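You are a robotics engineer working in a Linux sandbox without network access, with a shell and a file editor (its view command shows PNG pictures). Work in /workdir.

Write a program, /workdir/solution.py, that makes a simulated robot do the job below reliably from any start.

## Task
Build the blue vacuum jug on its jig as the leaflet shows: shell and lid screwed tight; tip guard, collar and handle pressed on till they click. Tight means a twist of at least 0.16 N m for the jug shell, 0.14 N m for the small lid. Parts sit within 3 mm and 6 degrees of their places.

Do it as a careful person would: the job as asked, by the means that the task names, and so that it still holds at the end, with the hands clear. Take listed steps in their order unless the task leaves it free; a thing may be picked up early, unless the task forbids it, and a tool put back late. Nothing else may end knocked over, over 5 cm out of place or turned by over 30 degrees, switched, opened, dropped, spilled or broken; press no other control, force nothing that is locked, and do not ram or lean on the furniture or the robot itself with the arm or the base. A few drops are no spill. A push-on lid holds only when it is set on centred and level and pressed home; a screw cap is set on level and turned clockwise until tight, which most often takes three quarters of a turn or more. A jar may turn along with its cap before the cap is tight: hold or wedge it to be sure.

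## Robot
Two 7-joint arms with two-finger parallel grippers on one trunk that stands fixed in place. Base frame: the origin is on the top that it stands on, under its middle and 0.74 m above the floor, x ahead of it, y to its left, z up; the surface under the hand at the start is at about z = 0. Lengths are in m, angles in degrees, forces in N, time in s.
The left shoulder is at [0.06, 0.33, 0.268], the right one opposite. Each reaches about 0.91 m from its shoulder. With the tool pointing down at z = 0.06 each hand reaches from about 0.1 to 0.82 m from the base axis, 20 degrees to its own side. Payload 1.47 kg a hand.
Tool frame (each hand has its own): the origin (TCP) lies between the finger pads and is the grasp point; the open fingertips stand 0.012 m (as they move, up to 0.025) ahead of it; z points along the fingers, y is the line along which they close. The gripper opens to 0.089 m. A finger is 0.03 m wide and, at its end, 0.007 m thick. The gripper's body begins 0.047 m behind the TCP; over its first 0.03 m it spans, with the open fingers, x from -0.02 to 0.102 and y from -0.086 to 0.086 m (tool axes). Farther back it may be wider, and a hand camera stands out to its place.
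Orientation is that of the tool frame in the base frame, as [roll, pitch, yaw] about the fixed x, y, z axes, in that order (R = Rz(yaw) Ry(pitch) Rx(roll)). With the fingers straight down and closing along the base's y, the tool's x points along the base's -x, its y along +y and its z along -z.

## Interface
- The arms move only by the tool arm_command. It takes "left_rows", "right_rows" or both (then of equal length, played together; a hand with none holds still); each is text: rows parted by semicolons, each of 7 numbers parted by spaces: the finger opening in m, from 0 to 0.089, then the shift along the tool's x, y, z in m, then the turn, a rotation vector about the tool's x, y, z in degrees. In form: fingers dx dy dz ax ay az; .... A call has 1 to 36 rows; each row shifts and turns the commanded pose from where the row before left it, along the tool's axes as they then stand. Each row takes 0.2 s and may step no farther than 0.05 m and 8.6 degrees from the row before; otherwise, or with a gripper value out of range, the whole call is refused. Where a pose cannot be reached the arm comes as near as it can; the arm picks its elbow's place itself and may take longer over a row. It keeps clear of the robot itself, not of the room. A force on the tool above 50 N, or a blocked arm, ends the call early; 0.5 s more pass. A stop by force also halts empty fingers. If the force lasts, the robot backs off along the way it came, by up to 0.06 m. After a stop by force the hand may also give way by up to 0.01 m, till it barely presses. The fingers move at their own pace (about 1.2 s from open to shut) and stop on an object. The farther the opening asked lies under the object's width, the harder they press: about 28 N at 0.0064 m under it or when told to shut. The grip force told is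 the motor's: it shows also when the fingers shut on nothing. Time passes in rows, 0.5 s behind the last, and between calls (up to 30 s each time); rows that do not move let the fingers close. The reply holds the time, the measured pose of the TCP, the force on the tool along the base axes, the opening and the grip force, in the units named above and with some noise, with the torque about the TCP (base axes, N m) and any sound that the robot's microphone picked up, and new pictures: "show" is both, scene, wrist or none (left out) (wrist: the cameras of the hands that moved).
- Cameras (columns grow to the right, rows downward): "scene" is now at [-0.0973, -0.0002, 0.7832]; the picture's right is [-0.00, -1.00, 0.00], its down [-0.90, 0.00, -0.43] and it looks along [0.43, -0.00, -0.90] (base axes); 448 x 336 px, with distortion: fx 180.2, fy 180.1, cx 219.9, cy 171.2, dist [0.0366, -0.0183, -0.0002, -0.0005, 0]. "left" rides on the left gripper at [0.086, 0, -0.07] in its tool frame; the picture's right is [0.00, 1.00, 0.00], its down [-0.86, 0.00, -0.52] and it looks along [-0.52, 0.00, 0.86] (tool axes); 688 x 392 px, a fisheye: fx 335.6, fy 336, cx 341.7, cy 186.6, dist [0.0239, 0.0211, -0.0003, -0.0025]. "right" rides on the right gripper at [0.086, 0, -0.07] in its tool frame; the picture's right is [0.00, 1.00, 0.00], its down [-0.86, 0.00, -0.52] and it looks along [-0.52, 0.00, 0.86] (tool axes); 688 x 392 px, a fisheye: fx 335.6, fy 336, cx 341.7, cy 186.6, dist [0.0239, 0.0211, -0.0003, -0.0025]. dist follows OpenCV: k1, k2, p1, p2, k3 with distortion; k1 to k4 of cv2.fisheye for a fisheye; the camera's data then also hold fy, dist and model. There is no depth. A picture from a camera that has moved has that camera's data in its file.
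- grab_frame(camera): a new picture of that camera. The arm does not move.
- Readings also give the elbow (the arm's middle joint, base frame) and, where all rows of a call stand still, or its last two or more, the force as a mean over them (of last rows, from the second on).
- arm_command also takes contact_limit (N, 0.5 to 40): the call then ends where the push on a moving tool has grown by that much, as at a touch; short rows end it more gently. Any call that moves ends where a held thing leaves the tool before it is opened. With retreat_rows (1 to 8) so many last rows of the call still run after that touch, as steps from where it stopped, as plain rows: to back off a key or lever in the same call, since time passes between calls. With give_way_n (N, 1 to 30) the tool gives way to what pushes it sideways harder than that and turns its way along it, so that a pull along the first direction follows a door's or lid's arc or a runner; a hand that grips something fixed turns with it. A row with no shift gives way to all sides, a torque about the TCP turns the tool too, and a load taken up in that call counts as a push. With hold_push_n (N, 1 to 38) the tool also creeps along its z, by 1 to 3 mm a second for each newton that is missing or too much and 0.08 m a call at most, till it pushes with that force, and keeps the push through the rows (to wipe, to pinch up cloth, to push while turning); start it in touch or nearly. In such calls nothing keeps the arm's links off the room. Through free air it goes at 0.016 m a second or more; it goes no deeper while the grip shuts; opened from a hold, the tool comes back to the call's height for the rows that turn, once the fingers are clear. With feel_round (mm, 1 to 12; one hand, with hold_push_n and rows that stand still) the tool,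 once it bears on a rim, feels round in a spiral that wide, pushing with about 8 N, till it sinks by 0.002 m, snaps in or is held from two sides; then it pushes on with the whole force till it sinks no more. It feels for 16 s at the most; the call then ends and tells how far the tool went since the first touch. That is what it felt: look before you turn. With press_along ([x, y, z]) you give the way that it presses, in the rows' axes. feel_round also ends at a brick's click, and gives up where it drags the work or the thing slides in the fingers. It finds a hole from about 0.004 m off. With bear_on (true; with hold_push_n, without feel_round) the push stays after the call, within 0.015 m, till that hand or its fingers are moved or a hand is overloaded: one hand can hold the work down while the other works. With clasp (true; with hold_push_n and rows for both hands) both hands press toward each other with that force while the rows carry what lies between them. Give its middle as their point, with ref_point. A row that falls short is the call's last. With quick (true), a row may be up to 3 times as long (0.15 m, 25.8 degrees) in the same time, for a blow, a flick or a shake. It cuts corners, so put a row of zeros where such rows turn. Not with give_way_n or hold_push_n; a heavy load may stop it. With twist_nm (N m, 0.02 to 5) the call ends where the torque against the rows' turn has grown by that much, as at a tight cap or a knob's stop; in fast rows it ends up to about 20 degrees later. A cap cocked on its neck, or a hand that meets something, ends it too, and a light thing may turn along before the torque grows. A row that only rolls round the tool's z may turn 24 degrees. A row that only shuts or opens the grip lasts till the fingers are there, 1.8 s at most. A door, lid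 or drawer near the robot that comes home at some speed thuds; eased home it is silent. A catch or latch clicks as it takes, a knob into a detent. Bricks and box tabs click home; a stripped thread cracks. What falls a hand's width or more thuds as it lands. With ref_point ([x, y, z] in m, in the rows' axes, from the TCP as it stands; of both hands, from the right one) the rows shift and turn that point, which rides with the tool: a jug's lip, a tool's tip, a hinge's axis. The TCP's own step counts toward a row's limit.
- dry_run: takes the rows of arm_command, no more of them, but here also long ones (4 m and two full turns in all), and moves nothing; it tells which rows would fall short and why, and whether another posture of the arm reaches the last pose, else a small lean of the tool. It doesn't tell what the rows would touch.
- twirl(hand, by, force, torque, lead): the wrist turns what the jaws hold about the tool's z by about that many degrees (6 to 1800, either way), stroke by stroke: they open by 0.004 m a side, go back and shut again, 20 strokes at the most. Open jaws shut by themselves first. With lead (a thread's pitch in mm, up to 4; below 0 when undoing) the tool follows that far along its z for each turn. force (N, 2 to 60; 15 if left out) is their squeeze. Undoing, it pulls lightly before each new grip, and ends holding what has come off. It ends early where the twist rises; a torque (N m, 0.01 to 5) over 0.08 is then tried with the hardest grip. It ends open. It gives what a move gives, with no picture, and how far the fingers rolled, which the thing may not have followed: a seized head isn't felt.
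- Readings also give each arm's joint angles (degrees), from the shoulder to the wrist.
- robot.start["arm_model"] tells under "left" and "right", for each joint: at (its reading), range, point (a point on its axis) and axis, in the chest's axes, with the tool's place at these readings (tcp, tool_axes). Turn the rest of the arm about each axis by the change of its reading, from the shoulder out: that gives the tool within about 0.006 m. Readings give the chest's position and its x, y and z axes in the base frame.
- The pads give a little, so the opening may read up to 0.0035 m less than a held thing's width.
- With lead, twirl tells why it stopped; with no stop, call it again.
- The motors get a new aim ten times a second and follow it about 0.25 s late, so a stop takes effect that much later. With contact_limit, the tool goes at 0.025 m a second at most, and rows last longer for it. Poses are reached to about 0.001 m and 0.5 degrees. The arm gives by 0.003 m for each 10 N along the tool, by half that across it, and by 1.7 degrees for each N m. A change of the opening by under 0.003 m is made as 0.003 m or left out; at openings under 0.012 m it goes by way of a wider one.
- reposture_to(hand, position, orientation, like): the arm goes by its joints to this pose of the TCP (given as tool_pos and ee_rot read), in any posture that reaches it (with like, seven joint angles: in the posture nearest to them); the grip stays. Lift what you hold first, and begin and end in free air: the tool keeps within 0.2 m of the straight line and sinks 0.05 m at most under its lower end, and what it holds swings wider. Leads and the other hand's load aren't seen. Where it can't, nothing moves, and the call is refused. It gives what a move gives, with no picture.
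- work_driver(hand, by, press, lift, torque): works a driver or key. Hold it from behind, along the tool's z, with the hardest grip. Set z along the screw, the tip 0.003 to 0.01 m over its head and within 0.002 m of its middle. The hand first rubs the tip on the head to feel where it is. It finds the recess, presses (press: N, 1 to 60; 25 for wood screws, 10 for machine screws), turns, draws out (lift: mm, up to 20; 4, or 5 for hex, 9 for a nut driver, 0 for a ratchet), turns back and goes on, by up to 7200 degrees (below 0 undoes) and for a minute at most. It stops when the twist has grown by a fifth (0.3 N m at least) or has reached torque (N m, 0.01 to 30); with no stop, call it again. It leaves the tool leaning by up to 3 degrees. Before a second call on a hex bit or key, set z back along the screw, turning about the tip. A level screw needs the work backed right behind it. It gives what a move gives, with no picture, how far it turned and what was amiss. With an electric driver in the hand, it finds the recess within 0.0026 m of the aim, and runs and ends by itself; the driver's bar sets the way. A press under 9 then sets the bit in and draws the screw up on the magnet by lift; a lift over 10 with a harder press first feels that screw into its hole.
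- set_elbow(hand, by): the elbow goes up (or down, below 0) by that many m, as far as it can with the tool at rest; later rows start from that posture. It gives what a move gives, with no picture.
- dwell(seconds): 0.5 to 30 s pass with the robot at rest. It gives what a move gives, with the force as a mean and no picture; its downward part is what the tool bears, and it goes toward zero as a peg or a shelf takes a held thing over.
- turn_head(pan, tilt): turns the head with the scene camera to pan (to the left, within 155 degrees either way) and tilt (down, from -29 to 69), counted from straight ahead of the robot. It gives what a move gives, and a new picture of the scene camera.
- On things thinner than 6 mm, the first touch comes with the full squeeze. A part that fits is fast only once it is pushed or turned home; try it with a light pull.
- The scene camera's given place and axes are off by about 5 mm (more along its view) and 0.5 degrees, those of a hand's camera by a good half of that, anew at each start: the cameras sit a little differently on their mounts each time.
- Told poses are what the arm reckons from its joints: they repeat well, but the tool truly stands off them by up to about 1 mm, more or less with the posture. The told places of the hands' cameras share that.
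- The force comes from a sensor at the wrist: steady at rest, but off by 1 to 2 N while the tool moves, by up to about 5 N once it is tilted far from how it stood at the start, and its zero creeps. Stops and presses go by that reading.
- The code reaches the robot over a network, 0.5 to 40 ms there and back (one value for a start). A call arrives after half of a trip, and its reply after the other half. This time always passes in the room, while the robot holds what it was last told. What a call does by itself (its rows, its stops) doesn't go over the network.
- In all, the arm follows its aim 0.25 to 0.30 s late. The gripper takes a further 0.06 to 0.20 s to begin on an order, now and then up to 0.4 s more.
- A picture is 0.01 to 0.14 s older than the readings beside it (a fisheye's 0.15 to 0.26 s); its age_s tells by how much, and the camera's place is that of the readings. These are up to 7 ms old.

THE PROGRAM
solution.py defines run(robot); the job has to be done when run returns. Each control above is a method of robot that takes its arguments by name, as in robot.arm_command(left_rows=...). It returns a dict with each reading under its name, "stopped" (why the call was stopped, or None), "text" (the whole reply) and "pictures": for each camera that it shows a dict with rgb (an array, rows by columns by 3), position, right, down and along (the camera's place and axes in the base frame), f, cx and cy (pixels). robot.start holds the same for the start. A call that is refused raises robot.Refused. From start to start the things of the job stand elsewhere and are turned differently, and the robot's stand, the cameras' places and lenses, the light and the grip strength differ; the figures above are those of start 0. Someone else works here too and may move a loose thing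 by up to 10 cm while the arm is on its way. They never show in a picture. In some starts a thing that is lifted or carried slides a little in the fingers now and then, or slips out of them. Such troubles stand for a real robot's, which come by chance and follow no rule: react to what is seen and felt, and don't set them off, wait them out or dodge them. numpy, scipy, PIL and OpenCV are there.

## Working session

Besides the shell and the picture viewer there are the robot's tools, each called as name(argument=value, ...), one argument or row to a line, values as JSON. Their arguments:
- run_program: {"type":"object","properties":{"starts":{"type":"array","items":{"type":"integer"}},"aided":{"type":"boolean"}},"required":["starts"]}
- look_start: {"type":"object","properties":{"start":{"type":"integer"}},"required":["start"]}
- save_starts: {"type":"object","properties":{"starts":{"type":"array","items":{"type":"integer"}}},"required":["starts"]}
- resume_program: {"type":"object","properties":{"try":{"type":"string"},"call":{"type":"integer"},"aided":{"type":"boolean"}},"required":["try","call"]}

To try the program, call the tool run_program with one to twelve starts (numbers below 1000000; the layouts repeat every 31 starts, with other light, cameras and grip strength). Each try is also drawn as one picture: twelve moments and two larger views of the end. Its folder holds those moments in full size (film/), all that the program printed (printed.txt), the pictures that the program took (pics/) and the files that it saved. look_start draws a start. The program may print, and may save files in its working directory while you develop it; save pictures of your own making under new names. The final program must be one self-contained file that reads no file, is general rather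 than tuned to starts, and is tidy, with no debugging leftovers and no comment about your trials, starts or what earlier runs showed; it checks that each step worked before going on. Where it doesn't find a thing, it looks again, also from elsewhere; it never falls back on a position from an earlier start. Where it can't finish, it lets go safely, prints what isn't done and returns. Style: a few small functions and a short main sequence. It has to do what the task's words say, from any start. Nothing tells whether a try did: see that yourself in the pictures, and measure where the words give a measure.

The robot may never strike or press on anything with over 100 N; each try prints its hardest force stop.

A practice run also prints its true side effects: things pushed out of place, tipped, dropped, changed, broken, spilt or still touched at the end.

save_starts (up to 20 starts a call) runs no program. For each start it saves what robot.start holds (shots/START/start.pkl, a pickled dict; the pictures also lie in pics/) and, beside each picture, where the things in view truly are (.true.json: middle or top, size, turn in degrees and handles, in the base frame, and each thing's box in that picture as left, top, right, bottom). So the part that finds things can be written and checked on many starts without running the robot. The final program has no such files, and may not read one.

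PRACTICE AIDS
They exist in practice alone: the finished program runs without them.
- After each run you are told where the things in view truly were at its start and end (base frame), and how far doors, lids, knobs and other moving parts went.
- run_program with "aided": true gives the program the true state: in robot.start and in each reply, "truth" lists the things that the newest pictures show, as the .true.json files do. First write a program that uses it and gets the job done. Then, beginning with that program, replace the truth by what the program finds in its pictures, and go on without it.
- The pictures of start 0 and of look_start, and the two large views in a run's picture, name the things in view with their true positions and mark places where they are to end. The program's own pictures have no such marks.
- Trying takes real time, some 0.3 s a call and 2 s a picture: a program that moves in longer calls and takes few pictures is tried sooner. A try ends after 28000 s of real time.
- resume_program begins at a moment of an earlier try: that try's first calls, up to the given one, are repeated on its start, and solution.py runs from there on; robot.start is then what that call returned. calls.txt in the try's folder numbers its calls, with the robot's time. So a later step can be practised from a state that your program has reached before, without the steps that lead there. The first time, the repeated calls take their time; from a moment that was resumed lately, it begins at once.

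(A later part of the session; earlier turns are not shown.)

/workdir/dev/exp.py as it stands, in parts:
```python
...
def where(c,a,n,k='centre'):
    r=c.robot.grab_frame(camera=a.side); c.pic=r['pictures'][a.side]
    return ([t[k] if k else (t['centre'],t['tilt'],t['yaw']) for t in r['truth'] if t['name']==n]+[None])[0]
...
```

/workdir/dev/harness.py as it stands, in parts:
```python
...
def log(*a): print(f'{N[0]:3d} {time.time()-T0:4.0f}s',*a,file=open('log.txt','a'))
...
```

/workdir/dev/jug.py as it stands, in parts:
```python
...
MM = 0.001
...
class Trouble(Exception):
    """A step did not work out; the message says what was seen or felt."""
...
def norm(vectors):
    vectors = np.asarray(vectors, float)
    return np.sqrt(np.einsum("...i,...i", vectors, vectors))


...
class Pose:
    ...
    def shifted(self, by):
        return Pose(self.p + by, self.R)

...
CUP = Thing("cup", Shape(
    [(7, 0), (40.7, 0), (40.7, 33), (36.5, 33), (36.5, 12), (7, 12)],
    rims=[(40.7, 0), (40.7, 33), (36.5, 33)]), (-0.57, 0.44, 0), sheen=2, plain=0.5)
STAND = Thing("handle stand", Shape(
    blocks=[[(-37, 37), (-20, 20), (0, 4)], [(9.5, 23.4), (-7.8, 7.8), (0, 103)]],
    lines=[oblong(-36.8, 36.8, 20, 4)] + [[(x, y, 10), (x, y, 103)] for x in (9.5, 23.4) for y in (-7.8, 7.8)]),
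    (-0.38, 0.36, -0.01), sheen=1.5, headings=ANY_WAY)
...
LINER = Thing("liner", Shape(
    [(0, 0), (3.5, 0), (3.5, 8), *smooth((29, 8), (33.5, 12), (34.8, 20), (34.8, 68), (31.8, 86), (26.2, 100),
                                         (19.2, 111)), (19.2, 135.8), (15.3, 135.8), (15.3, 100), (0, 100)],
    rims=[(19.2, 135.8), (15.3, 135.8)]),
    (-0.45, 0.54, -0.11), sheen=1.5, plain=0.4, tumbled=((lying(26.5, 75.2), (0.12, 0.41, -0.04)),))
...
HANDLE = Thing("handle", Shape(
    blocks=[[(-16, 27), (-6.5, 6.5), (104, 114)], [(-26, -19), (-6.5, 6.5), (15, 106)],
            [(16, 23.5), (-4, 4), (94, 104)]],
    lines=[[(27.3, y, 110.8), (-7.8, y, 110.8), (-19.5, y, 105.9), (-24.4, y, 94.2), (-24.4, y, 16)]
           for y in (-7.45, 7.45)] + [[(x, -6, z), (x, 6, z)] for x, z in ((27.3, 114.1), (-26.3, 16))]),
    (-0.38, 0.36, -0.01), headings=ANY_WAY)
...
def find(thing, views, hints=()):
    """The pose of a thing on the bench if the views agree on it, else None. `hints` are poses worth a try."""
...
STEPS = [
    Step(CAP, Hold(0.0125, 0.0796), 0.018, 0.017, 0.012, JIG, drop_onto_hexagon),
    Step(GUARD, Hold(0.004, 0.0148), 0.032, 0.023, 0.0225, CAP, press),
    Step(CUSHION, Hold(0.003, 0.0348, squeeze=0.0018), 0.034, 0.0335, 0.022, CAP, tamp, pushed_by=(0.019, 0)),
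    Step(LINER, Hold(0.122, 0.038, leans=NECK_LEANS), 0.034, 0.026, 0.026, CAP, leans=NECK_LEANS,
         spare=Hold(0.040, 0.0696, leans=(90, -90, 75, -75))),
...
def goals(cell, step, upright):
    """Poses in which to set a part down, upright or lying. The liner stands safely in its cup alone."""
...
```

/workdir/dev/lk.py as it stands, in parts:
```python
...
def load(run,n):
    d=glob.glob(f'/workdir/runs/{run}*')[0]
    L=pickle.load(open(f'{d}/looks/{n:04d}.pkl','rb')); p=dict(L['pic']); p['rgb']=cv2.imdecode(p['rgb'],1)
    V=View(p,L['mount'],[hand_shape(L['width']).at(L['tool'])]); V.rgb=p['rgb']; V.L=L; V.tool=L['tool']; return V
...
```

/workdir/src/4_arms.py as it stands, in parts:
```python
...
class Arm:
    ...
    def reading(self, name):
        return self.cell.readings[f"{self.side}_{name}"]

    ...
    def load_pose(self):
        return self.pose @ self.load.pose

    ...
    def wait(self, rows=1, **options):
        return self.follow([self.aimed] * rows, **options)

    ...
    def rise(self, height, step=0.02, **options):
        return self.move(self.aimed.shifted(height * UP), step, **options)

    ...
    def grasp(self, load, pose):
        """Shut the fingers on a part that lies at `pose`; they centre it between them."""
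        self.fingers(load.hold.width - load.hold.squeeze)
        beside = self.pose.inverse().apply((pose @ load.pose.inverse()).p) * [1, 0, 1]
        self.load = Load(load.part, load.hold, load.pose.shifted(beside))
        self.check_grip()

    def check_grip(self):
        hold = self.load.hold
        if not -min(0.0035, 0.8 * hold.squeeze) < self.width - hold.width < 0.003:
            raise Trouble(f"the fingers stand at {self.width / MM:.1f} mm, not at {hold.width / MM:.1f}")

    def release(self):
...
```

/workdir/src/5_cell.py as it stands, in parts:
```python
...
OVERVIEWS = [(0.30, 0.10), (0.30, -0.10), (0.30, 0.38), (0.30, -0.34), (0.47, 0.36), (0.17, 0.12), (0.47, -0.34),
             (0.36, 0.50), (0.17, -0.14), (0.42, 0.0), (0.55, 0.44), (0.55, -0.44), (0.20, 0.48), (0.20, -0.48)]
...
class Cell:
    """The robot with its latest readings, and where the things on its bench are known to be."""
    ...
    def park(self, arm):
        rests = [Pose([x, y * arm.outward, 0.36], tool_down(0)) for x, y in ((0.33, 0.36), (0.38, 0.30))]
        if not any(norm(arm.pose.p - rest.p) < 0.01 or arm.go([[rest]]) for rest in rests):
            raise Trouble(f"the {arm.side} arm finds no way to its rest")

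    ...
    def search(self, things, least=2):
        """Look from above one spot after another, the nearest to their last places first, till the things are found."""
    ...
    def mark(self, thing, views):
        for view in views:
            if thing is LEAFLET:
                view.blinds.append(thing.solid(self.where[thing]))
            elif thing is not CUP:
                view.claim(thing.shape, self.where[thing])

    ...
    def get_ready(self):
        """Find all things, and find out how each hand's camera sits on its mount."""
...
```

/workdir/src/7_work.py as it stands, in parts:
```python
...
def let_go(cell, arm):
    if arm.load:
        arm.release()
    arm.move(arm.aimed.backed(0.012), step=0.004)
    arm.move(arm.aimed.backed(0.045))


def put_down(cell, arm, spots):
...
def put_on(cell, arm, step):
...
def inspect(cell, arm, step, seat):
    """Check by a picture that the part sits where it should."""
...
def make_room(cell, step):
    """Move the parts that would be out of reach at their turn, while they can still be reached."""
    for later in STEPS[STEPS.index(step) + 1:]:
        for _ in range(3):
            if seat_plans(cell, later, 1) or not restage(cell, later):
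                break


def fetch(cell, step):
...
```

```bash
cd /workdir && cat src/5_cell.py src/6_steps.py
```

```text
# ---------------------------------------------------------------- the work cell

SEARCH_ORDER = [LEAFLET, JIG, SHELL, GASKET, RING, STRAINER, LID, COLLAR, CAP, CUSHION, GUARD, STAND, LINER, CUP]
OVERVIEWS = [(0.30, 0.10), (0.30, -0.10), (0.30, 0.38), (0.30, -0.34), (0.47, 0.36), (0.17, 0.12), (0.47, -0.34),
             (0.36, 0.50), (0.17, -0.14), (0.42, 0.0), (0.55, 0.44), (0.55, -0.44), (0.20, 0.48), (0.20, -0.48)]
HEAD_POLE = cylinder(Pose([-0.01, 0, 0]), 0.06, 0, 0.9)
HALF_BENCH = 0.63


class Cell:
    """The robot with its latest readings, and where the things on its bench are known to be."""

    def __init__(self, robot):
        self.robot, self.readings = robot, dict(robot.start)
        self.arms = [Arm(self, "left"), Arm(self, "right")]
        self.where = {}
        self.missing = set(SEARCH_ORDER)
        self.built = []
        self.heard = ""

    def call(self, name, **arguments):
        reply = getattr(self.robot, name)(**arguments)
        self.readings.update(reply)
        self.heard += "".join(line for line in reply["text"].splitlines() if line.startswith("heard"))
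        return reply

    def other(self, arm):
        return self.arms[arm is self.arms[0]]

    def solids(self, skip=(), where=None):
        """What an arm has to keep clear of. While things are missing, that is all the space they could fill."""
        solids = [thing.solid(pose) for thing, pose in (where or self.where).items() if thing not in skip]
        edge = HALF_BENCH + (self.where[JIG].p[1] if JIG in self.where else -0.1)
        solids += [HEAD_POLE, lambda points: edge - points[..., 1]]
        if self.missing:
            height = (LEAFLET if LEAFLET in self.missing else SHELL).shape.height + 0.01
            solids.append(lambda points: points[..., 2] - height)
        return solids

    def blinds(self, but):
        return [thing.solid(pose) for thing, pose in self.where.items() if thing is not but]

    def park(self, arm):
        rests = [Pose([x, y * arm.outward, 0.36], tool_down(0)) for x, y in ((0.33, 0.36), (0.38, 0.30))]
        if not any(norm(arm.pose.p - rest.p) < 0.01 or arm.go([[rest]]) for rest in rests):
            raise Trouble(f"the {arm.side} arm finds no way to its rest")

    def overview(self, spot):
        """A picture from above that spot, or None if no hand gets there."""
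        arm = self.arms[spot[1] < 0]
        self.park(self.other(arm))
        for lean in (-31, -15, -45):
            tools = [tool_down(yaw, lean) for yaw in (0, 180)]
            if arm.go([[Pose([*spot, 0] - R @ CAMERA.apply(0.45 * UP), R)] for R in tools]):
                return arm.look()
        return None

    def search(self, things, least=2):
        """Look from above one spot after another, the nearest to their last places first, till the things are found."""
        last = [self.where.pop(thing).p[:2] for thing in things if thing in self.where]
        self.missing |= set(things)
        views = []
        for spot in sorted(OVERVIEWS, key=lambda spot: norm(last[0] - spot) if len(last) == 1 else 0):
            view = self.overview(spot)
            if view:
                views.append(view)
                for thing in self.where:
                    self.mark(thing, [view])
            if view and len(views) >= least and self.identify(things, views):
                break
        for arm in self.arms:
            self.park(arm)
        if self.missing & set(things):
            raise Trouble("not found: " + ", ".join(thing.name for thing in things if thing in self.missing))

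    def mark(self, thing, views):
        for view in views:
            if thing is LEAFLET:
                view.blinds.append(thing.solid(self.where[thing]))
            elif thing is not CUP:
                view.claim(thing.shape, self.where[thing])

    def identify(self, things, views):
        """Enter those of the missing things that the views show; tells whether that was all of them."""
        for thing in [thing for thing in SEARCH_ORDER if thing in things and thing in self.missing]:
            under_liner = [Pose(self.where[LINER].p * [1, 1, 0])] if thing is CUP and LINER in self.where else []
            pose = find(thing, views, under_liner)
            if pose:
                self.where[thing] = pose
                self.missing.remove(thing)
                self.mark(thing, views)
        return self.missing.isdisjoint(things)

    def study_jig(self, arm, stations):
        """Pictures of the jig from the stations, each given as a heading and a height of the tool."""
        self.park(self.other(arm))
        jig, views = self.where[JIG], []
        for yaw, height in stations:
            yaw += heading(jig.p - arm.shoulder)
            for up in (0, 0.03, 0.08):
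                if arm.go([[Pose(jig.p + (height + up) * UP, tool_down(yaw + d))] for d in (0, -20, 20)]):
                    views.append(arm.look(self.blinds(JIG)))
                    break
        return views

    def get_ready(self):
        """Find all things, and find out how each hand's camera sits on its mount."""
        for arm in self.arms:
            arm.rise(0.38 - arm.pose.p[2])
        self.search([LEAFLET, JIG])
        views = {arm: self.study_jig(arm, [(-45, 0.2), (135, 0.2)]) for arm in self.arms}
        for arm in self.arms:
            arm.mount, self.where[JIG] = calibrate(views[arm], self.where[JIG])
        self.search([thing for thing in SEARCH_ORDER if thing is not JIG], least=4)
        self.where[HANDLE] = self.where[STAND].shifted(-3.8 * MM * self.where[STAND].R[:, 0])
        for arm in self.arms:
            views[arm] += self.study_jig(arm, [(90, 0.075), (-90, 0.075)])
            arm.mount, self.where[JIG] = calibrate(views[arm], self.where[JIG])
        self.park(self.arms[1])


# ---------------------------------------------------------------- the leaflet's steps

TIGHT = 0.32


@dataclass(eq=False)
class Hold:
    """A way to grip a part, in its own frame: the fingertips go down to `tips`, where it is `width` wide."""
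    tips: float
    width: float
    squeeze: float = 0.007
    along: float = 0.0
    aside: float = 0.0
    yaws: tuple = range(0, 360, 20)
    leans: tuple = (0, 20, -20, 35, -35, -50)

    @property
    def opening(self):
        return min(OPEN, self.width + 0.013)

    def tool(self, yaw, lean, aside=0.0):
        """The tool's pose on the part. A leaning pad holds it near its lowest corner."""
        R = tool_down(yaw, lean)
        corner = 0.015 * np.sign(lean) * R[:, 0]
        beyond = (corner + 0.012 * R[:, 2]) * [1, 1, 0] * (0.6 if abs(lean) < 40 else 1)
        place = [self.along, 0, self.tips] + aside * R[:, 1] + beyond
        return Pose(place - corner - finger_reach(self.width) * R[:, 2], R)

    def loads(self, part, leans):
        hand = hand_balls(self.width)[PADS:]
        tools = [self.tool(*way) for way in itertools.product(self.yaws, leans, {self.aside, -self.aside})]
        return [Load(part, self, tool.inverse()) for tool in tools
                if (part.shape.distance(tool.apply(hand[:, :3])) > hand[:, 3]).all()]


@dataclass(eq=False)
class Step:
    """How a part goes on. Its underside is clear of the jug above `clear`, first bears on it at `touch` and ends at
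    `home`. It is lined up with `base`, held with one of the `leans` and made fast by `fasten`. `spare` is a second
    hold, good only for moving it about the bench."""
    part: Thing
    hold: Hold
    clear: float
    touch: float
    home: float
    base: Thing
    fasten: object = None
    leans: tuple = (0,)
    beside: float = 0.0
    headings: tuple = range(0, 360, 30)
    spare: Hold = None
    pushed_by: tuple = (0.0, 0.0)

    def seats(self, jig):
        return [jig @ Pose([0, self.beside, self.home], turn("z", yaw)) for yaw in self.headings]


def drop_onto_hexagon(arm, step, seat):
    """Turn the cap under a light push till its socket takes the jig's hexagon."""
    for _ in range(2):
        if arm.load_pose.p[2] > step.home + 2.5 * MM:
            arm.twist(seat.p, 66, rate=3, hold_push_n=5, twist_nm=0.12)
            arm.push(1)
    if arm.load_pose.p[2] > step.home + 2.5 * MM:
        raise Trouble("it does not drop onto the hexagon")


def clicks(arm, forces, sink):
    """Push harder and harder till there is a click, or till the hand has sunk that far without one."""
    start = arm.pose.p[2]
    for force in forces:
        if "snap" not in arm.cell.heard and arm.pose.p[2] > start - sink:
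            arm.push(force)
    arm.push(1)
    return "snap" in arm.cell.heard


def touch_top(arm, step, seat):
    """Let go of the part and set the fingertips on its top."""
    opening, along = step.pushed_by
    top = Pose(seat.apply([along, 0, step.part.shape.height + finger_reach(opening)]), tool_down(arm.pose.yaw))
    arm.release()
    arm.rise(top.p[2] + 0.016 - arm.pose.p[2], step=0.006)
    arm.fingers(opening)
    arm.settle(top.shifted(0.014 * UP))
    arm.rise(-0.015, step=0.004, contact_limit=4)
    return top


def press(arm, step, seat):
    """Push the part home in the grip. Where it slides in the fingers instead, push on its top."""
    if not clicks(arm, (12, 18, 24, 30, 36), 0.003):
        touch_top(arm, step, seat)
        if not clicks(arm, (20, 30, 38), 0.004):
            raise Trouble("it does not click")


def tamp(arm, step, seat):
    """A soft ring slides in the light grip where it catches, so it is pushed down from above."""
    arm.rise(step.home - arm.load_pose.p[2], step=0.002)
    touch_top(arm, step, seat)
    arm.push(10)
    arm.push(1)


def screw(arm, step, seat):
    """Turn it clockwise by half turns till it is tight, then ease the jug back to the middle of the jig's play."""
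    for _ in range(7):
        slack = arm.reading("moment")[2]
        arm.twist(seat.p, np.clip(110 - arm.joints[6], 12, 180), hold_push_n=5, twist_nm=0.1)
        while 0.06 < abs(arm.reading("moment")[2] - slack) < TIGHT and arm.joints[6] < 150:
            arm.twist(seat.p, 2, hold_push_n=5)
        if abs(arm.reading("moment")[2] - slack) >= TIGHT:
            if arm.load_pose.p[2] > step.home + 2 * MM:
                raise Trouble("it is stiff before it is down")
            arm.wait(5, hold_push_n=1)
            arm.move(arm.aimed.spun(7, seat.p).shifted(1.5 * MM * UP))
            return
        arm.push(1)
        regrip(arm, step, seat)
    raise Trouble("it does not get tight")


def regrip(arm, step, seat):
    """Let go, turn the hand back by half a turn above the part, and grip it again."""
    pose = Pose([*seat.p[:2], arm.load_pose.p[2]], turn("z", arm.load_pose.yaw))
    load = Load(step.part, step.hold, step.hold.tool(arm.pose.yaw + 180 - pose.yaw, 0).inverse())
    arm.release()
    arm.rise(0.024)
    arm.twist(arm.aimed.p, -180, rate=15)
    arm.settle(pose @ load.pose.inverse())
    arm.grasp(load, pose)


BESIDE_LUGS = (-40, -20, 0, 20, 40, 140, 160, 180, 200, 220)
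NECK_LEANS = (0, 20, -20, 45, -45, 70, -70, 90, -90)
STEPS = [
    Step(CAP, Hold(0.0125, 0.0796), 0.018, 0.017, 0.012, JIG, drop_onto_hexagon),
    Step(GUARD, Hold(0.004, 0.0148), 0.032, 0.023, 0.0225, CAP, press),
    Step(CUSHION, Hold(0.003, 0.0348, squeeze=0.0018), 0.034, 0.0335, 0.022, CAP, tamp, pushed_by=(0.019, 0)),
    Step(LINER, Hold(0.122, 0.038, leans=NECK_LEANS), 0.034, 0.026, 0.026, CAP, leans=NECK_LEANS,
         spare=Hold(0.040, 0.0696, leans=(90, -90, 75, -75))),
    Step(GASKET, Hold(0.005, 0.008, squeeze=0.005, aside=0.0175, leans=(20, -20, 35, -35)), 0.162, 0.154, 0.1535, LINER,
         leans=(20, -20)),
    Step(SHELL, Hold(0.124, 0.0508, leans=NECK_LEANS), 0.165, 0.029, 0.024, JIG, screw,
         spare=Hold(0.082, 0.083, leans=(90, -90))),
    Step(RING, Hold(0.001, 0.0608), 0.165, 0.144, 0.144, SHELL),
    Step(COLLAR, Hold(0.018, 0.058, yaws=BESIDE_LUGS), 0.165, 0.150, 0.149, SHELL, press, headings=[-90], pushed_by=(0.046, 0)),
    Step(HANDLE, Hold(0.1055, 0.0149, along=0.010, yaws=(0, 180), leans=(0,)), 0.081, 0.068, 0.068, COLLAR, press,
         beside=0.056, headings=[-90], pushed_by=(0, 0.013)),
    Step(STRAINER, Hold(0.037, 0.041), 0.185, 0.1465, 0.129, COLLAR),
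    Step(LID, Hold(0.017, 0.059, yaws=BESIDE_LUGS), 0.185, 0.1763, 0.1723, COLLAR, screw, headings=[-90]),
]


# ---------------------------------------------------------------- planning

def taking(tool):
    return [tool.backed(0.06), tool, tool.shifted(0.06 * UP)]


def seating(cell, step, load):
    """Ways to bring the load onto the jug: from above, to the first touch, and on through a first turn."""
    ways = []
    for seat in step.seats(cell.where[JIG]):
        above, down = (seat.shifted((z - step.home) * UP) @ load.pose.inverse() for z in (step.clear + 0.04, step.touch))
        ways.append([above, down] + [down.spun(-a, seat.p) for a in (25, 50, 75) if step.part in (CAP, SHELL, LID)])
    return ways


def putting(spots, load):
    """Ways to set the load down on one of the spots, turned any way."""
    return [taking(spot.spun(yaw, load.part.middle(spot)) @ load.pose.inverse())[::-1]
            for spot in spots for yaw in range(0, 360, 30)]


def plans(cell, loads, onward, skip=(), where=None, count=5):
    """(arm, load, posture) for the best ways to take a part such that one of the ways `onward(load)` is open."""
    part, hold = loads[0].part, loads[0].hold
    tools = [(where or cell.where)[part] @ load.pose.inverse() for load in loads]
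    loads, ways = [load for load, tool in zip(loads, tools) if tool.tilt > 115], [taking(t) for t in tools if t.tilt > 115]
    near = cell.solids([part, STAND] if part is HANDLE else [part], where)
    picks = [(cost, arm, index, q) for arm in cell.arms if ways for cost, index, q in arm.options(ways, near, hold.opening)]
    found, tried = [], set()
    for cost, arm, index, q in sorted(picks, key=lambda pick: pick[0]):
        if (arm, index) in tried or len(found) == count or len(tried) == 40:
            continue
        tried.add((arm, index))
        rest = arm.options(onward(loads[index]), cell.solids([part, *skip], where), hold.opening, loads[index])
        if rest and arm.route(q, cell.solids((), where)) is not None:
            found.append((cost + rest[0][0] - loads[index].pose.tilt / 30, arm, loads[index], q))
    return [plan[1:] for plan in sorted(found, key=lambda plan: plan[0])]


def seat_plans(cell, step, count=5, lying_at=None):
    """Plans to take the part straight to the jug, for when all steps before it are done."""
    before = {earlier.part: earlier.seats(cell.where[JIG])[0] for earlier in STEPS[:STEPS.index(step)]}
    where = {**cell.where, **before, step.part: lying_at or cell.where[step.part]}
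    return plans(cell, step.hold.loads(step.part, step.leans), lambda load: seating(cell, step, load), [JIG, *before],
                 where, count)


def free_places(cell, part):
    """Places on the bench, first those where the hand has the most room."""
    places = bench_grid([(0.16, 0.5), (-0.5, 0.55)], 0, 0.02).reshape(-1, 3)
    solids = cell.solids([part]) + [cylinder(cell.where[JIG], 0.09, 0, 0.2)]
    solids += [cylinder(Pose(arm.shoulder), 0.11, -0.3, 0) for arm in cell.arms]
    room = np.min([solid(places) for solid in solids], 0)
    scores = np.minimum(room, 0.14) - 0.08 * norm(places - cell.where[JIG].p)
    scores[room < part.shape.radius + 0.02] = -1
    while scores.max() > -1:
        place = places[scores.argmax()]
        scores[norm(places - place) < 0.10] = -1
        yield place


def goals(cell, step, upright):
    """Poses in which to set a part down, upright or lying. The liner stands safely in its cup alone."""
    part = step.part
    if upright and part is LINER:
        return [cell.where[CUP].shifted(4.5 * MM * UP)]
    rest = Pose() if upright else part.tumbled[0][0]
    spots = (Pose(place - part.middle(rest) * [1, 1, 0]) @ rest for place in free_places(cell, part))
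    return list(itertools.islice((spot for spot in spots if not upright or seat_plans(cell, step, 1, spot)), 5))


def restage_plans(cell, step):
    """Plans to move a part to a better place, upright if that can be done, else lying, and the poses to aim for."""
    lies = cell.where[step.part].tilt > 45
    for hold, upright in [(step.hold, True), (step.hold, False), (step.spare, False)][:3 if lies else 1]:
        spots = goals(cell, step, upright)
        found = spots and hold and plans(cell, hold.loads(step.part, hold.leans), lambda load: putting(spots, load),
                                         [CUP] * (upright and step.part is LINER))
        if found:
            return found, spots
    return [], []
```

```bash
cd /workdir && cat src/7_work.py && cat dev/harness.py dev/wrapper.py dev/res.sh dev/lg.sh dev/lc.sh build.sh
```

```text
# ---------------------------------------------------------------- handling

def close_look(cell, arm, part, reach, spins=None):
    """Bring the part's pose up to date from a picture; tells whether it is still there."""
    view = arm.look(cell.blinds(part))
    pose = view.locate(part, cell.where[part], reach, spins)
    if part is LINER and pose.tilt < 45:
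        pose = view.fit(part.shape, pose, np.array([MM, MM, 2 * MM, 1, 1, 0]))
    if not view.agreement(part.shape, pose) > 0.6 * part.plain:
        return False
    cell.where[part] = pose
    return True


def take(cell, choices):
    """Go to a part by the first of the plans that works, and lift it. Returns the arm, or None if the part has moved."""
    for arm, load, q in choices:
        arm.fingers(load.hold.opening)
        if arm.travel(q, cell.solids()):
            break
        cell.park(arm)
    else:
        raise Trouble("no arm gets to it")
    part, grip = load.part, load.pose.inverse()
    planned = cell.where[part] @ grip
    if not close_look(cell, arm, part, 0.010):
        cell.search([part])
        return None
    tool = cell.where[part] @ grip
    if norm(tool.p - planned.p) > 0.012 or (planned.inverse() @ tool).angle > 12:
        cell.park(arm)
        return None
    arm.move(tool.backed(0.055))
    if arm.move(tool.backed(0.003), step=0.01, contact_limit=8):
        raise Trouble("the fingers met something beside it")
    arm.settle(tool)
    if not close_look(cell, arm, part, 0.003, [0]):
        raise Trouble("it is not between the fingers")
    arm.settle(cell.where[part] @ grip)
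    arm.grasp(load, cell.where.pop(part))
    arm.rise(0.016, step=0.004)
    arm.rise(0.044, step=0.011)
    arm.check_grip()
    return arm


def refit_load(arm, view):
    """See how the part lies in the hand now, for it may have slid or swung between the pads."""
    part, tool = arm.load.part, arm.pose
    pads = tool.backed(0.008 - finger_reach(arm.width))
    play = np.array([0.1 * MM, 0.05 * MM, 0.2 * MM, 0.05, 0.1, 0.05])
    pose = view.fit(part.shape, arm.load_pose, play, pads)
    share = view.agreement(part.shape, pose, 0.1)
    if share < 0.5:
        swung = [pads @ Pose(R=turn("y", angle)) @ pads.inverse() @ arm.load_pose for angle in range(-21, 22, 3)]
        slid = view.slide(part.shape, swung, square(0.009, 0.5 * MM)[:, [0, 2, 1]] @ tool.R.T)
        slid = view.fit(part.shape, slid, 5 * play, pads)
        if view.agreement(part.shape, slid, 0.1) > share + 0.2:
            pose, share = slid, view.agreement(part.shape, slid, 0.1)
    if not share > 0.6 * part.plain:
        raise Trouble("it is not seen in the hand")
    arm.load.pose = tool.inverse() @ pose


def aim(arm, pose):
    """The tool's pose that brings the part in the hand to that pose."""
    return pose @ arm.load.pose.inverse()


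def lower(arm, pose, depth):
    """Lower the load gently, to `depth` under that pose at most; returns how far above the pose it came to bear."""
    for _ in range(3):
        free = arm.reading("force")[2]
        stopped = arm.rise(pose.p[2] - depth - arm.load_pose.p[2], step=0.004, contact_limit=4)
        if not stopped or arm.load_pose.p[2] < pose.p[2] + 0.002 or abs(arm.reading("force")[2] - free) > 1.5:
            break
    arm.check_grip()
    return arm.load_pose.p[2] - pose.p[2]


def let_go(cell, arm):
    if arm.load:
        arm.release()
    arm.move(arm.aimed.backed(0.012), step=0.004)
    arm.move(arm.aimed.backed(0.045))


def put_down(cell, arm, spots):
    part = arm.load.part
    way = arm.go(putting(spots, arm.load), [CUP] * (part is LINER))
    if not way:
        raise Trouble("there is no way to a free place")
    spot = way[1] @ arm.load.pose
    refit_load(arm, arm.look())
    arm.settle(aim(arm, spot.shifted(0.04 * UP)), arm.load.pose.p)
    arm.rise(-0.034, step=0.01, contact_limit=6)
    lower(arm, spot, 0.003)
    let_go(cell, arm)
    cell.where[part] = spot


def restage(cell, step):
    """Move a part to a better place on the bench; tells whether there was a way to."""
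    choices, spots = restage_plans(cell, step)
    arm = choices and take(cell, choices)
    if arm:
        print(f"moving the {step.part.name} to a free place")
        put_down(cell, arm, spots)
        cell.park(arm)
    return bool(choices)


def line_up(cell, arm, step, seat):
    """The seat, corrected by where a picture shows the part that it is on."""
    view = arm.look()
    refit_load(arm, view)
    view.blinds += [step.part.solid(arm.load_pose), *cell.blinds(step.base)]
    known = cell.where[step.base]
    seen = view.fit(step.base.shape, view.locate(step.base, known, 0.003, [0]),
                    np.array([MM, MM, 0, 0, 0, 0]))
    if not view.agreement(step.base.shape, seen, 0.15) > 0.8 * step.base.plain:
        seen = known
    top = step.base.shape.height * UP
    return Pose([*(seen.apply(top) + step.beside * cell.where[JIG].R[:, 1])[:2], seat.p[2]], seat.R)


def put_on(cell, arm, step):
    way = arm.go(seating(cell, step, arm.load), [JIG, *cell.built])
    if not way:
        raise Trouble("there is no way to the jig")
    seat = (way[1] @ arm.load.pose).shifted((step.home - step.touch) * UP)
    arm.check_grip()
    for height in [step.clear + 0.015] + [step.touch + 0.012] * (step.part is SHELL):
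        arm.move(aim(arm, seat.shifted((height - step.home) * UP)), step=0.01, contact_limit=6)
        seat = line_up(cell, arm, step, seat)
        arm.settle(aim(arm, seat.shifted((height - step.home - 0.008) * UP)), arm.load.pose.p)
    cell.heard = ""
    touch = seat.shifted((step.touch - step.home) * UP)
    if lower(arm, touch, step.touch - step.home + 0.001) > 0.002:
        arm.wait(5, hold_push_n=8, feel_round=3)
        arm.push(1)
        if lower(arm, touch, step.touch - step.home + 0.001) > 0.002:
            raise Trouble(f"it stays {(arm.load_pose.p[2] - step.touch) / MM:.0f} mm too high")
    if step.fasten:
        step.fasten(arm, step, seat)
    let_go(cell, arm)
    cell.where[step.part] = seat
    return seat


def inspect(cell, arm, step, seat):
    """Check by a picture that the part sits where it should."""
    part, view = step.part, arm.look(cell.blinds(step.part))
    pose = view.fit(part.shape, view.locate(part, seat, 0.003), np.array([MM, MM, MM, 1, 1, 2 * (len(part.headings) > 1)]))
    share = view.agreement(part.shape, pose, 0.15)
    if not share > 0.8 * part.plain:
        raise Trouble("it is not seen in its place")
    cell.where[part] = pose
    off = seat.inverse() @ pose
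    if norm(part.middle(pose) - part.middle(seat)) > 0.003 or off.tilt > 5 or abs(off.yaw) > 6:
        raise Trouble(f"it sits {norm(part.middle(pose) - part.middle(seat)) / MM:.1f} mm and {off.angle:.0f} degrees off")


def make_room(cell, step):
    """Move the parts that would be out of reach at their turn, while they can still be reached."""
    for later in STEPS[STEPS.index(step) + 1:]:
        for _ in range(3):
            if seat_plans(cell, later, 1) or not restage(cell, later):
                break


def fetch(cell, step):
    for _ in range(6):
        choices = seat_plans(cell, step)
        arm = choices and take(cell, choices)
        if arm:
            return arm
        if not choices and not restage(cell, step):
            raise Trouble("no arm can reach it")
    raise Trouble("it does not stay where it is")


def install(cell, step):
    make_room(cell, step)
    arm = fetch(cell, step)
    inspect(cell, arm, step, put_on(cell, arm, step))
    cell.built.append(step.part)
    cell.park(arm)


def run(robot):
    cell = Cell(robot)
    cell.get_ready()
    for step in STEPS:
        install(cell, step)
"""dev wrapper: logs calls, keeps pictures and states"""
import sys,os,pickle,time,traceback,functools
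sys.path.insert(0,'/workdir/dev')
import jug
from jug import *
np.set_printoptions(precision=4,suppress=True,linewidth=200)
T0=time.time(); N=[0]; PICS=[]; TRUTH={}
NM={CAP:'small base cap',GUARD:'tip guard',CUSHION:'rubber cushion',LINER:'glass liner',GASKET:'neck gasket',SHELL:'jug shell',RING:'trim ring',COLLAR:'spout collar',STRAINER:'short strainer',LID:'small lid',HANDLE:'jug handle'}
ALL={t.name:t for t in [*SEARCH_ORDER,HANDLE]}
def log(*a): print(f'{N[0]:3d} {time.time()-T0:4.0f}s',*a,file=open('log.txt','a'))
def fmt(p): return 'None' if p is None else f'{(p.p*1000).round(1)} t{p.tilt:.1f} y{p.yaw:.1f}'
def vs(th,p):
    t=TRUTH.get(NM.get(th))
    if t is None or p is None: return ''
    c=np.array(t['centre']); m=th.middle(p)
    if th is HANDLE: m=p.apply([0,0,0.0645])
    return f"| err {((m-c)*1000).round(1)} truth t{t['tilt']} y{t['yaw']}"
_call=Cell.call
def call(s,name,**kw):
    try: r=_call(s,name,**kw)
    except s.robot.Refused as e: log('   REFUSED',name,kw.get('position'),np.round(kw.get('like',0)),e); raise
    N[0]+=1
    h=kw.get('hand') or ('left' if 'left_rows' in kw else 'right')
    extra=[l for l in r['text'].split('\n') if not l.startswith(('t:','left','right','chest','head','stops so'))]
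    rows=kw.get(h+'_rows','')
    log('   .',name[:3],h[0],rows.count(';')+1,{k:v for k,v in kw.items() if not k.endswith('rows') and k not in('like','position','orientation','hand')} or '',r.get('t'),r.get(h+'_tool_pos'),r.get(h+'_ee_rot'),'q7',r[h+'_joint angles'][6],'F',r.get(h+'_force'),'M',r.get(h+'_moment'),'w',r.get(h+'_grip_width'),r.get(h+'_gripper_force'),extra or '')
    if r.get('pictures'):
        TRUTH.clear(); TRUTH.update({t['name']:t for t in r.get('truth') or []})
        p=dict(r['pictures'][h]); p['rgb']=cv2.imencode('.png',p['rgb'])[1]; a=s.arms[h=='right']
        os.makedirs('looks',exist_ok=True)
        pickle.dump(dict(pic=p,truth=dict(TRUTH),side=h,width=a.width,tool=a.pose,mount=a.mount,where={k.name:v for k,v in s.where.items()},load=a.load and (a.load.part.name,a.load.pose),by=sys._getframe(4).f_code.co_name),open(f'looks/{N[0]:04d}.pkl','wb'))
    return r
Cell.call=call
SHARES=[]
_ag=View.agreement
def ag(s,*a,**k):
    r=_ag(s,*a,**k); SHARES.append(round(float(r),2)); return r
View.agreement=ag
def wrap_(owner,name,after):
    f=getattr(owner,name)
    @functools.wraps(f)
    def g(*a,**k):
        SHARES.clear(); t=time.time()
        try: r=f(*a,**k)
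        except Trouble as e: log(name,'TROUBLE',e,SHARES[-4:]); raise
        log(name,after(r,*a,**k)); return r
    setattr(owner,name,g)
wrap_(jug,'find',lambda r,th,v,h=():f'{th.name} n={len(v)} {fmt(r)} {[(round(float(d[0]),2),round(float(d[1]),2)) for d in jug.DEBUG]}' if hasattr(jug,'DEBUG') else f'{th.name} n={len(v)} {fmt(r)}')
wrap_(jug,'calibrate',lambda r,v,j:f'n={len(v)} {fmt(r[0])} jig {fmt(r[1])} {SHARES[-4:]}')
wrap_(jug,'close_look',lambda r,c,a,p,*x:f'{p.name} {r} {SHARES} {fmt(c.where.get(p))} {vs(p,c.where.get(p))}')
_rl=jug.refit_load
def rl(arm,view):
    b=arm.load.pose; SHARES.clear()
    try: _rl(arm,view)
    finally:
        pt=arm.load.part; log('refit',pt.name,SHARES,'moved',((pt.middle(arm.load.pose)-pt.middle(b))*1000).round(1),Rotation.from_matrix(arm.load.pose.R@b.R.T).as_rotvec(degrees=True).round(1),vs(pt,arm.load_pose))
jug.refit_load=rl
wrap_(jug,'line_up',lambda r,c,a,s,seat:f'{SHARES[-1:]} {fmt(r)} shift {((r.p-seat.p)*1000).round(1)}')
wrap_(jug,'lower',lambda r,a,*x:f'{r*1000:.1f}')
wrap_(jug,'inspect',lambda r,c,a,s,seat:f'{s.part.name} {SHARES} {fmt(seat.inverse()@c.where[s.part])} {vs(s.part,c.where[s.part])}')
wrap_(jug,'restage',lambda r,c,s:f'{s.part.name} {r} {fmt(c.where.get(s.part))}')
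_take=jug.take
def take(c,ch):
    a,l,q=ch[0]; log('take',l.part.name,a.side,'lean',round(180-l.pose.tilt),q.round()); return _take(c,ch)
jug.take=take
def state(c): return dict(where={k.name:v for k,v in c.where.items()},built=[t.name for t in c.built],mounts=[a.mount for a in c.arms],n=N[0],model=c.robot.start['arm_model'],chest=c.robot.start['chest position'])
_install=jug.install
def install(c,step):
    log('=== STEP',step.part.name); pickle.dump(state(c),open(f'state_{N[0]}.pkl','wb'))
    return _install(c,step)
jug.install=install
class RB:
    def __init__(s,robot,S): s._r=robot; s.start={**robot.start,'arm_model':S['model'],'chest position':S['chest']}
    def __getattr__(s,n): return getattr(s._r,n)
def resume(robot,path):
    S=pickle.load(open(path,'rb')); N[0]=S['n']
    def ready(c):
        c.where={ALL[k]:v for k,v in S['where'].items()}; c.built=[ALL[k] for k in S['built']]; c.missing=set()
        for a,m in zip(c.arms,S['mounts']): a.mount=m; a.opening=a.width
    Cell.get_ready=ready; inst=jug.install
    jug.install=lambda c,s: None if s.part in c.built else inst(c,s)
    go(RB(robot,S))
def go(robot):
    try: jug.run(robot)
    except Exception as e: log(traceback.format_exc()); print('EXC',repr(e)[:200])
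    log('END')
import sys; sys.path.insert(0,'/workdir/dev')
import harness
def run(robot): harness.go(robot)
#!/bin/sh
# usage: res.sh run call -> writes solution.py that resumes from this state
cat > /workdir/solution.py <<F
import sys; sys.path.insert(0,'/workdir/dev')
import harness
def run(robot): harness.resume(robot,'/workdir/runs/$1/state_$2.pkl')
F
#!/bin/sh
# usage: lg.sh run [from-step-pattern]  -> non-call lines of the log
f=$(ls -d /workdir/runs/$1*|head -1)/log.txt
grep -v "^ *[0-9]* *[0-9]*s  *\. " $f | grep -v "s find \|^    \|^  File\|calibrate" | cut -c1-${2:-200}
#!/bin/sh
# usage: lc.sh run from to  -> compact log between call numbers
f=$(ls -d /workdir/runs/$1*|head -1)/log.txt
awk -v a=$2 -v b=$3 '$1+0>=a && $1+0<=b && $2 ~ /s$/' $f | sed -E "s/ +[0-9]+s +\. / /; s/'//g; s/contact_limit/cl/; s/hold_push_n/hp/; s/give_way_n/gw/; s/\{show: wrist\}/LOOK/; s/, /,/g; s/stopped in row [0-9]+ \([a-z]+ hand\): //; s/the force on the tool changed.*/TOUCH/; s/; the commanded.*//; s/q7 /q/; s/ +/ /g" | cut -c1-${4:-190}
cat /workdir/src/*.py > /workdir/dev/jug.py
```

```bash
cd /workdir && python - <<'E'
import re
def sub(f,a,b):
    s=open(f).read(); assert s.count(a)==1,(f,a,s.count(a)); open(f,'w').write(s.replace(a,b))
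sub('src/4_arms.py','''    def check_grip(self):
        hold = self.load.hold
        if not -min(0.0035, 0.8 * hold.squeeze) < self.width - hold.width < 0.003:
            raise Trouble(f"the fingers stand at {self.width / MM:.1f} mm, not at {hold.width / MM:.1f}")
''','''    def holds(self):
        """Whether the fingers stand and press as they should on the part that they took."""
        if not self.load:
            return False
        if self.reading("gripper_force") < 1:
            self.wait(3)
        hold = self.load.hold
        return -min(0.0035, 0.8 * hold.squeeze) < self.width - hold.width < 0.003 and self.reading("gripper_force") > 1

    def check_grip(self):
        if not self.holds():
            raise Trouble(f"the fingers stand at {self.width / MM:.1f} mm, not at {self.load.hold.width / MM:.1f}")
''')
sub('src/5_cell.py','''        last = [self.where.pop(thing).p[:2] for thing in things if thing in self.where]
        self.missing |= set(things)
        views = []
        for spot in sorted(OVERVIEWS, key=lambda spot: norm(last[0] - spot) if len(last) == 1 else 0):
''','''        things = [STAND if thing is HANDLE else thing for thing in things]
        for thing in things + [HANDLE] * (STAND in things):
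            self.pick_out(thing)
        self.missing |= set(things)
        last, views = self.last.get(things[0]), []
        for spot in sorted(OVERVIEWS, key=lambda spot: norm(last.p[:2] - spot) if len(things) == 1 else 0):
''')
sub('src/5_cell.py','''    def other(self, arm):''','''    def pick_out(self, thing):
        """The thing is no longer known to be where it was."""
        if thing in self.where:
            self.last[thing] = self.where.pop(thing)
        return self.last.get(thing)

    def other(self, arm):''')
sub('src/5_cell.py','''        self.where = {}
''','''        self.where, self.last = {}, {}
''')
sub('src/5_cell.py','''            under_liner = [Pose(self.where[LINER].p * [1, 1, 0])] if thing is CUP and LINER in self.where else []
            pose = find(thing, views, under_liner)
            if pose:
                self.where[thing] = pose
                self.missing.remove(thing)
                self.mark(thing, views)
''','''            hints = [Pose(self.where[LINER].p * [1, 1, 0])] if thing is CUP and LINER in self.where else []
            pose = find(thing, views, hints)
            if pose:
                self.where[thing] = pose
                self.missing.remove(thing)
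                self.mark(thing, views)
            if pose and thing is STAND:
                self.where[HANDLE] = pose.shifted(-3.8 * MM * pose.R[:, 0])
''')
sub('src/5_cell.py','''        self.where[HANDLE] = self.where[STAND].shifted(-3.8 * MM * self.where[STAND].R[:, 0])
''','')
sub('src/7_work.py','arm.grasp(load, cell.where.pop(part))','arm.grasp(load, cell.pick_out(part))')
sub('src/7_work.py','''def let_go(cell, arm):''','''def let_go(arm):''')
s=open('src/7_work.py').read().replace('let_go(cell, arm)','let_go(arm)')
s=s[:s.index('def install(cell, step):')]+'''def clear_hand(cell, arm):
    """Get a hand empty and out of the way after a trouble. Returns the part that has to be looked for, if any."""
    part = arm.load and arm.load.part
    if arm.holds():
        step = next(step for step in STEPS if step.part is part)
        arm.rise(max(0.03, step.clear + 0.02 - arm.load_pose.p[2]), step=0.01, contact_limit=10)
        put_down(cell, arm, goals(cell, step, upright=True))
        part = None
    elif arm.load or arm.pose.p[2] < 0.3:
        let_go(arm)
    cell.park(arm)
    return part


def install(cell, step):
    for _ in range(4):
        try:
            make_room(cell, step)
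            arm = fetch(cell, step)
            inspect(cell, arm, step, put_on(cell, arm, step))
            cell.built.append(step.part)
            cell.park(arm)
            return
        except Trouble as trouble:
            print(f"{step.part.name}: {trouble}")
        lost = [clear_hand(cell, arm) for arm in sorted(cell.arms, key=lambda arm: not arm.load)]
        cell.search([lost[0] or step.part])
    raise Trouble(f"the {step.part.name} does not go on")


def run(robot):
    cell = Cell(robot)
    try:
        cell.get_ready()
        for step in STEPS:
            install(cell, step)
    except Trouble as trouble:
        print(f"giving up: {trouble}")
    left = [step.part.name for step in STEPS if step.part not in cell.built]
    print("not done: " + ", ".join(left) if left else "the jug is built")
'''
open('src/7_work.py','w').write(s)
sub('dev/harness.py','''def fmt(p)''','''jug.print=lambda *a: (log('PRINT',*a),print(*a))
def fmt(p)''')
E
sh build.sh; sh dev/res.sh 045_start101 233; cat solution.py
```

```text
import sys; sys.path.insert(0,'/workdir/dev')
import harness
def run(robot): harness.resume(robot,'/workdir/runs/045_start101/state_233.pkl')
```

resume_program(
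  try="045_start101",
  call=233,
  aided=true,
)

```text
start 101: the program ran to its end; ended at 654 s after 90 calls; force stops 0; side effects: none; picture: runs/046_start101/film.png
truly, at the start (base frame, m): small base cap middle [0.369, -0.106, 0.01], turned 72.0 degrees; rubber cushion middle [0.162, 0.303, 0.006], turned -57.0 degrees; glass liner middle [0.485, 0.311, 0.068], turned -117.0 degrees; neck gasket middle [0.402, 0.184, 0.006], turned -55.0 degrees; trim ring middle [0.245, -0.168, 0.002], turned -58.0 degrees; short strainer middle [0.189, -0.011, 0.021], turned 99.0 degrees; tip guard middle [0.323, 0.163, 0.006], turned -1.0 degrees; jug shell middle [0.204, 0.224, 0.043], turned 94.0 degrees; spout collar middle [0.273, -0.297, 0.018], turned -71.0 degrees; jug handle middle [0.415, -0.251, 0.064], turned 90.0 degrees; small lid middle [0.496, -0.39, 0.016], turned 126.0 degrees; leaflet middle [0.566, 0.015, 0.133], turned -89.0 degrees
truly, at the end (base frame, m): small base cap middle [0.28, 0.01, 0.022], turned 30.0 degrees; glass liner middle [0.281, 0.01, 0.094], turned -179.0 degrees; neck gasket middle [0.281, 0.01, 0.159], turned -55.0 degrees; trim ring middle [0.245, -0.168, 0.002], turned -58.0 degrees; short strainer middle [0.189, -0.011, 0.021], turned 99.0 degrees; jug shell middle [0.28, 0.01, 0.092], turned -64.0 degrees; spout collar middle [0.297, -0.359, 0.018], turned -60.0 degrees; jug handle middle [0.415, -0.251, 0.064], turned 90.0 degrees; small lid middle [0.496, -0.39, 0.016], turned 126.0 degrees
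shell: the right hand did not get there (it fell short)
giving up: not found: shell
not done: shell, trim ring, collar, handle, strainer, lid
```

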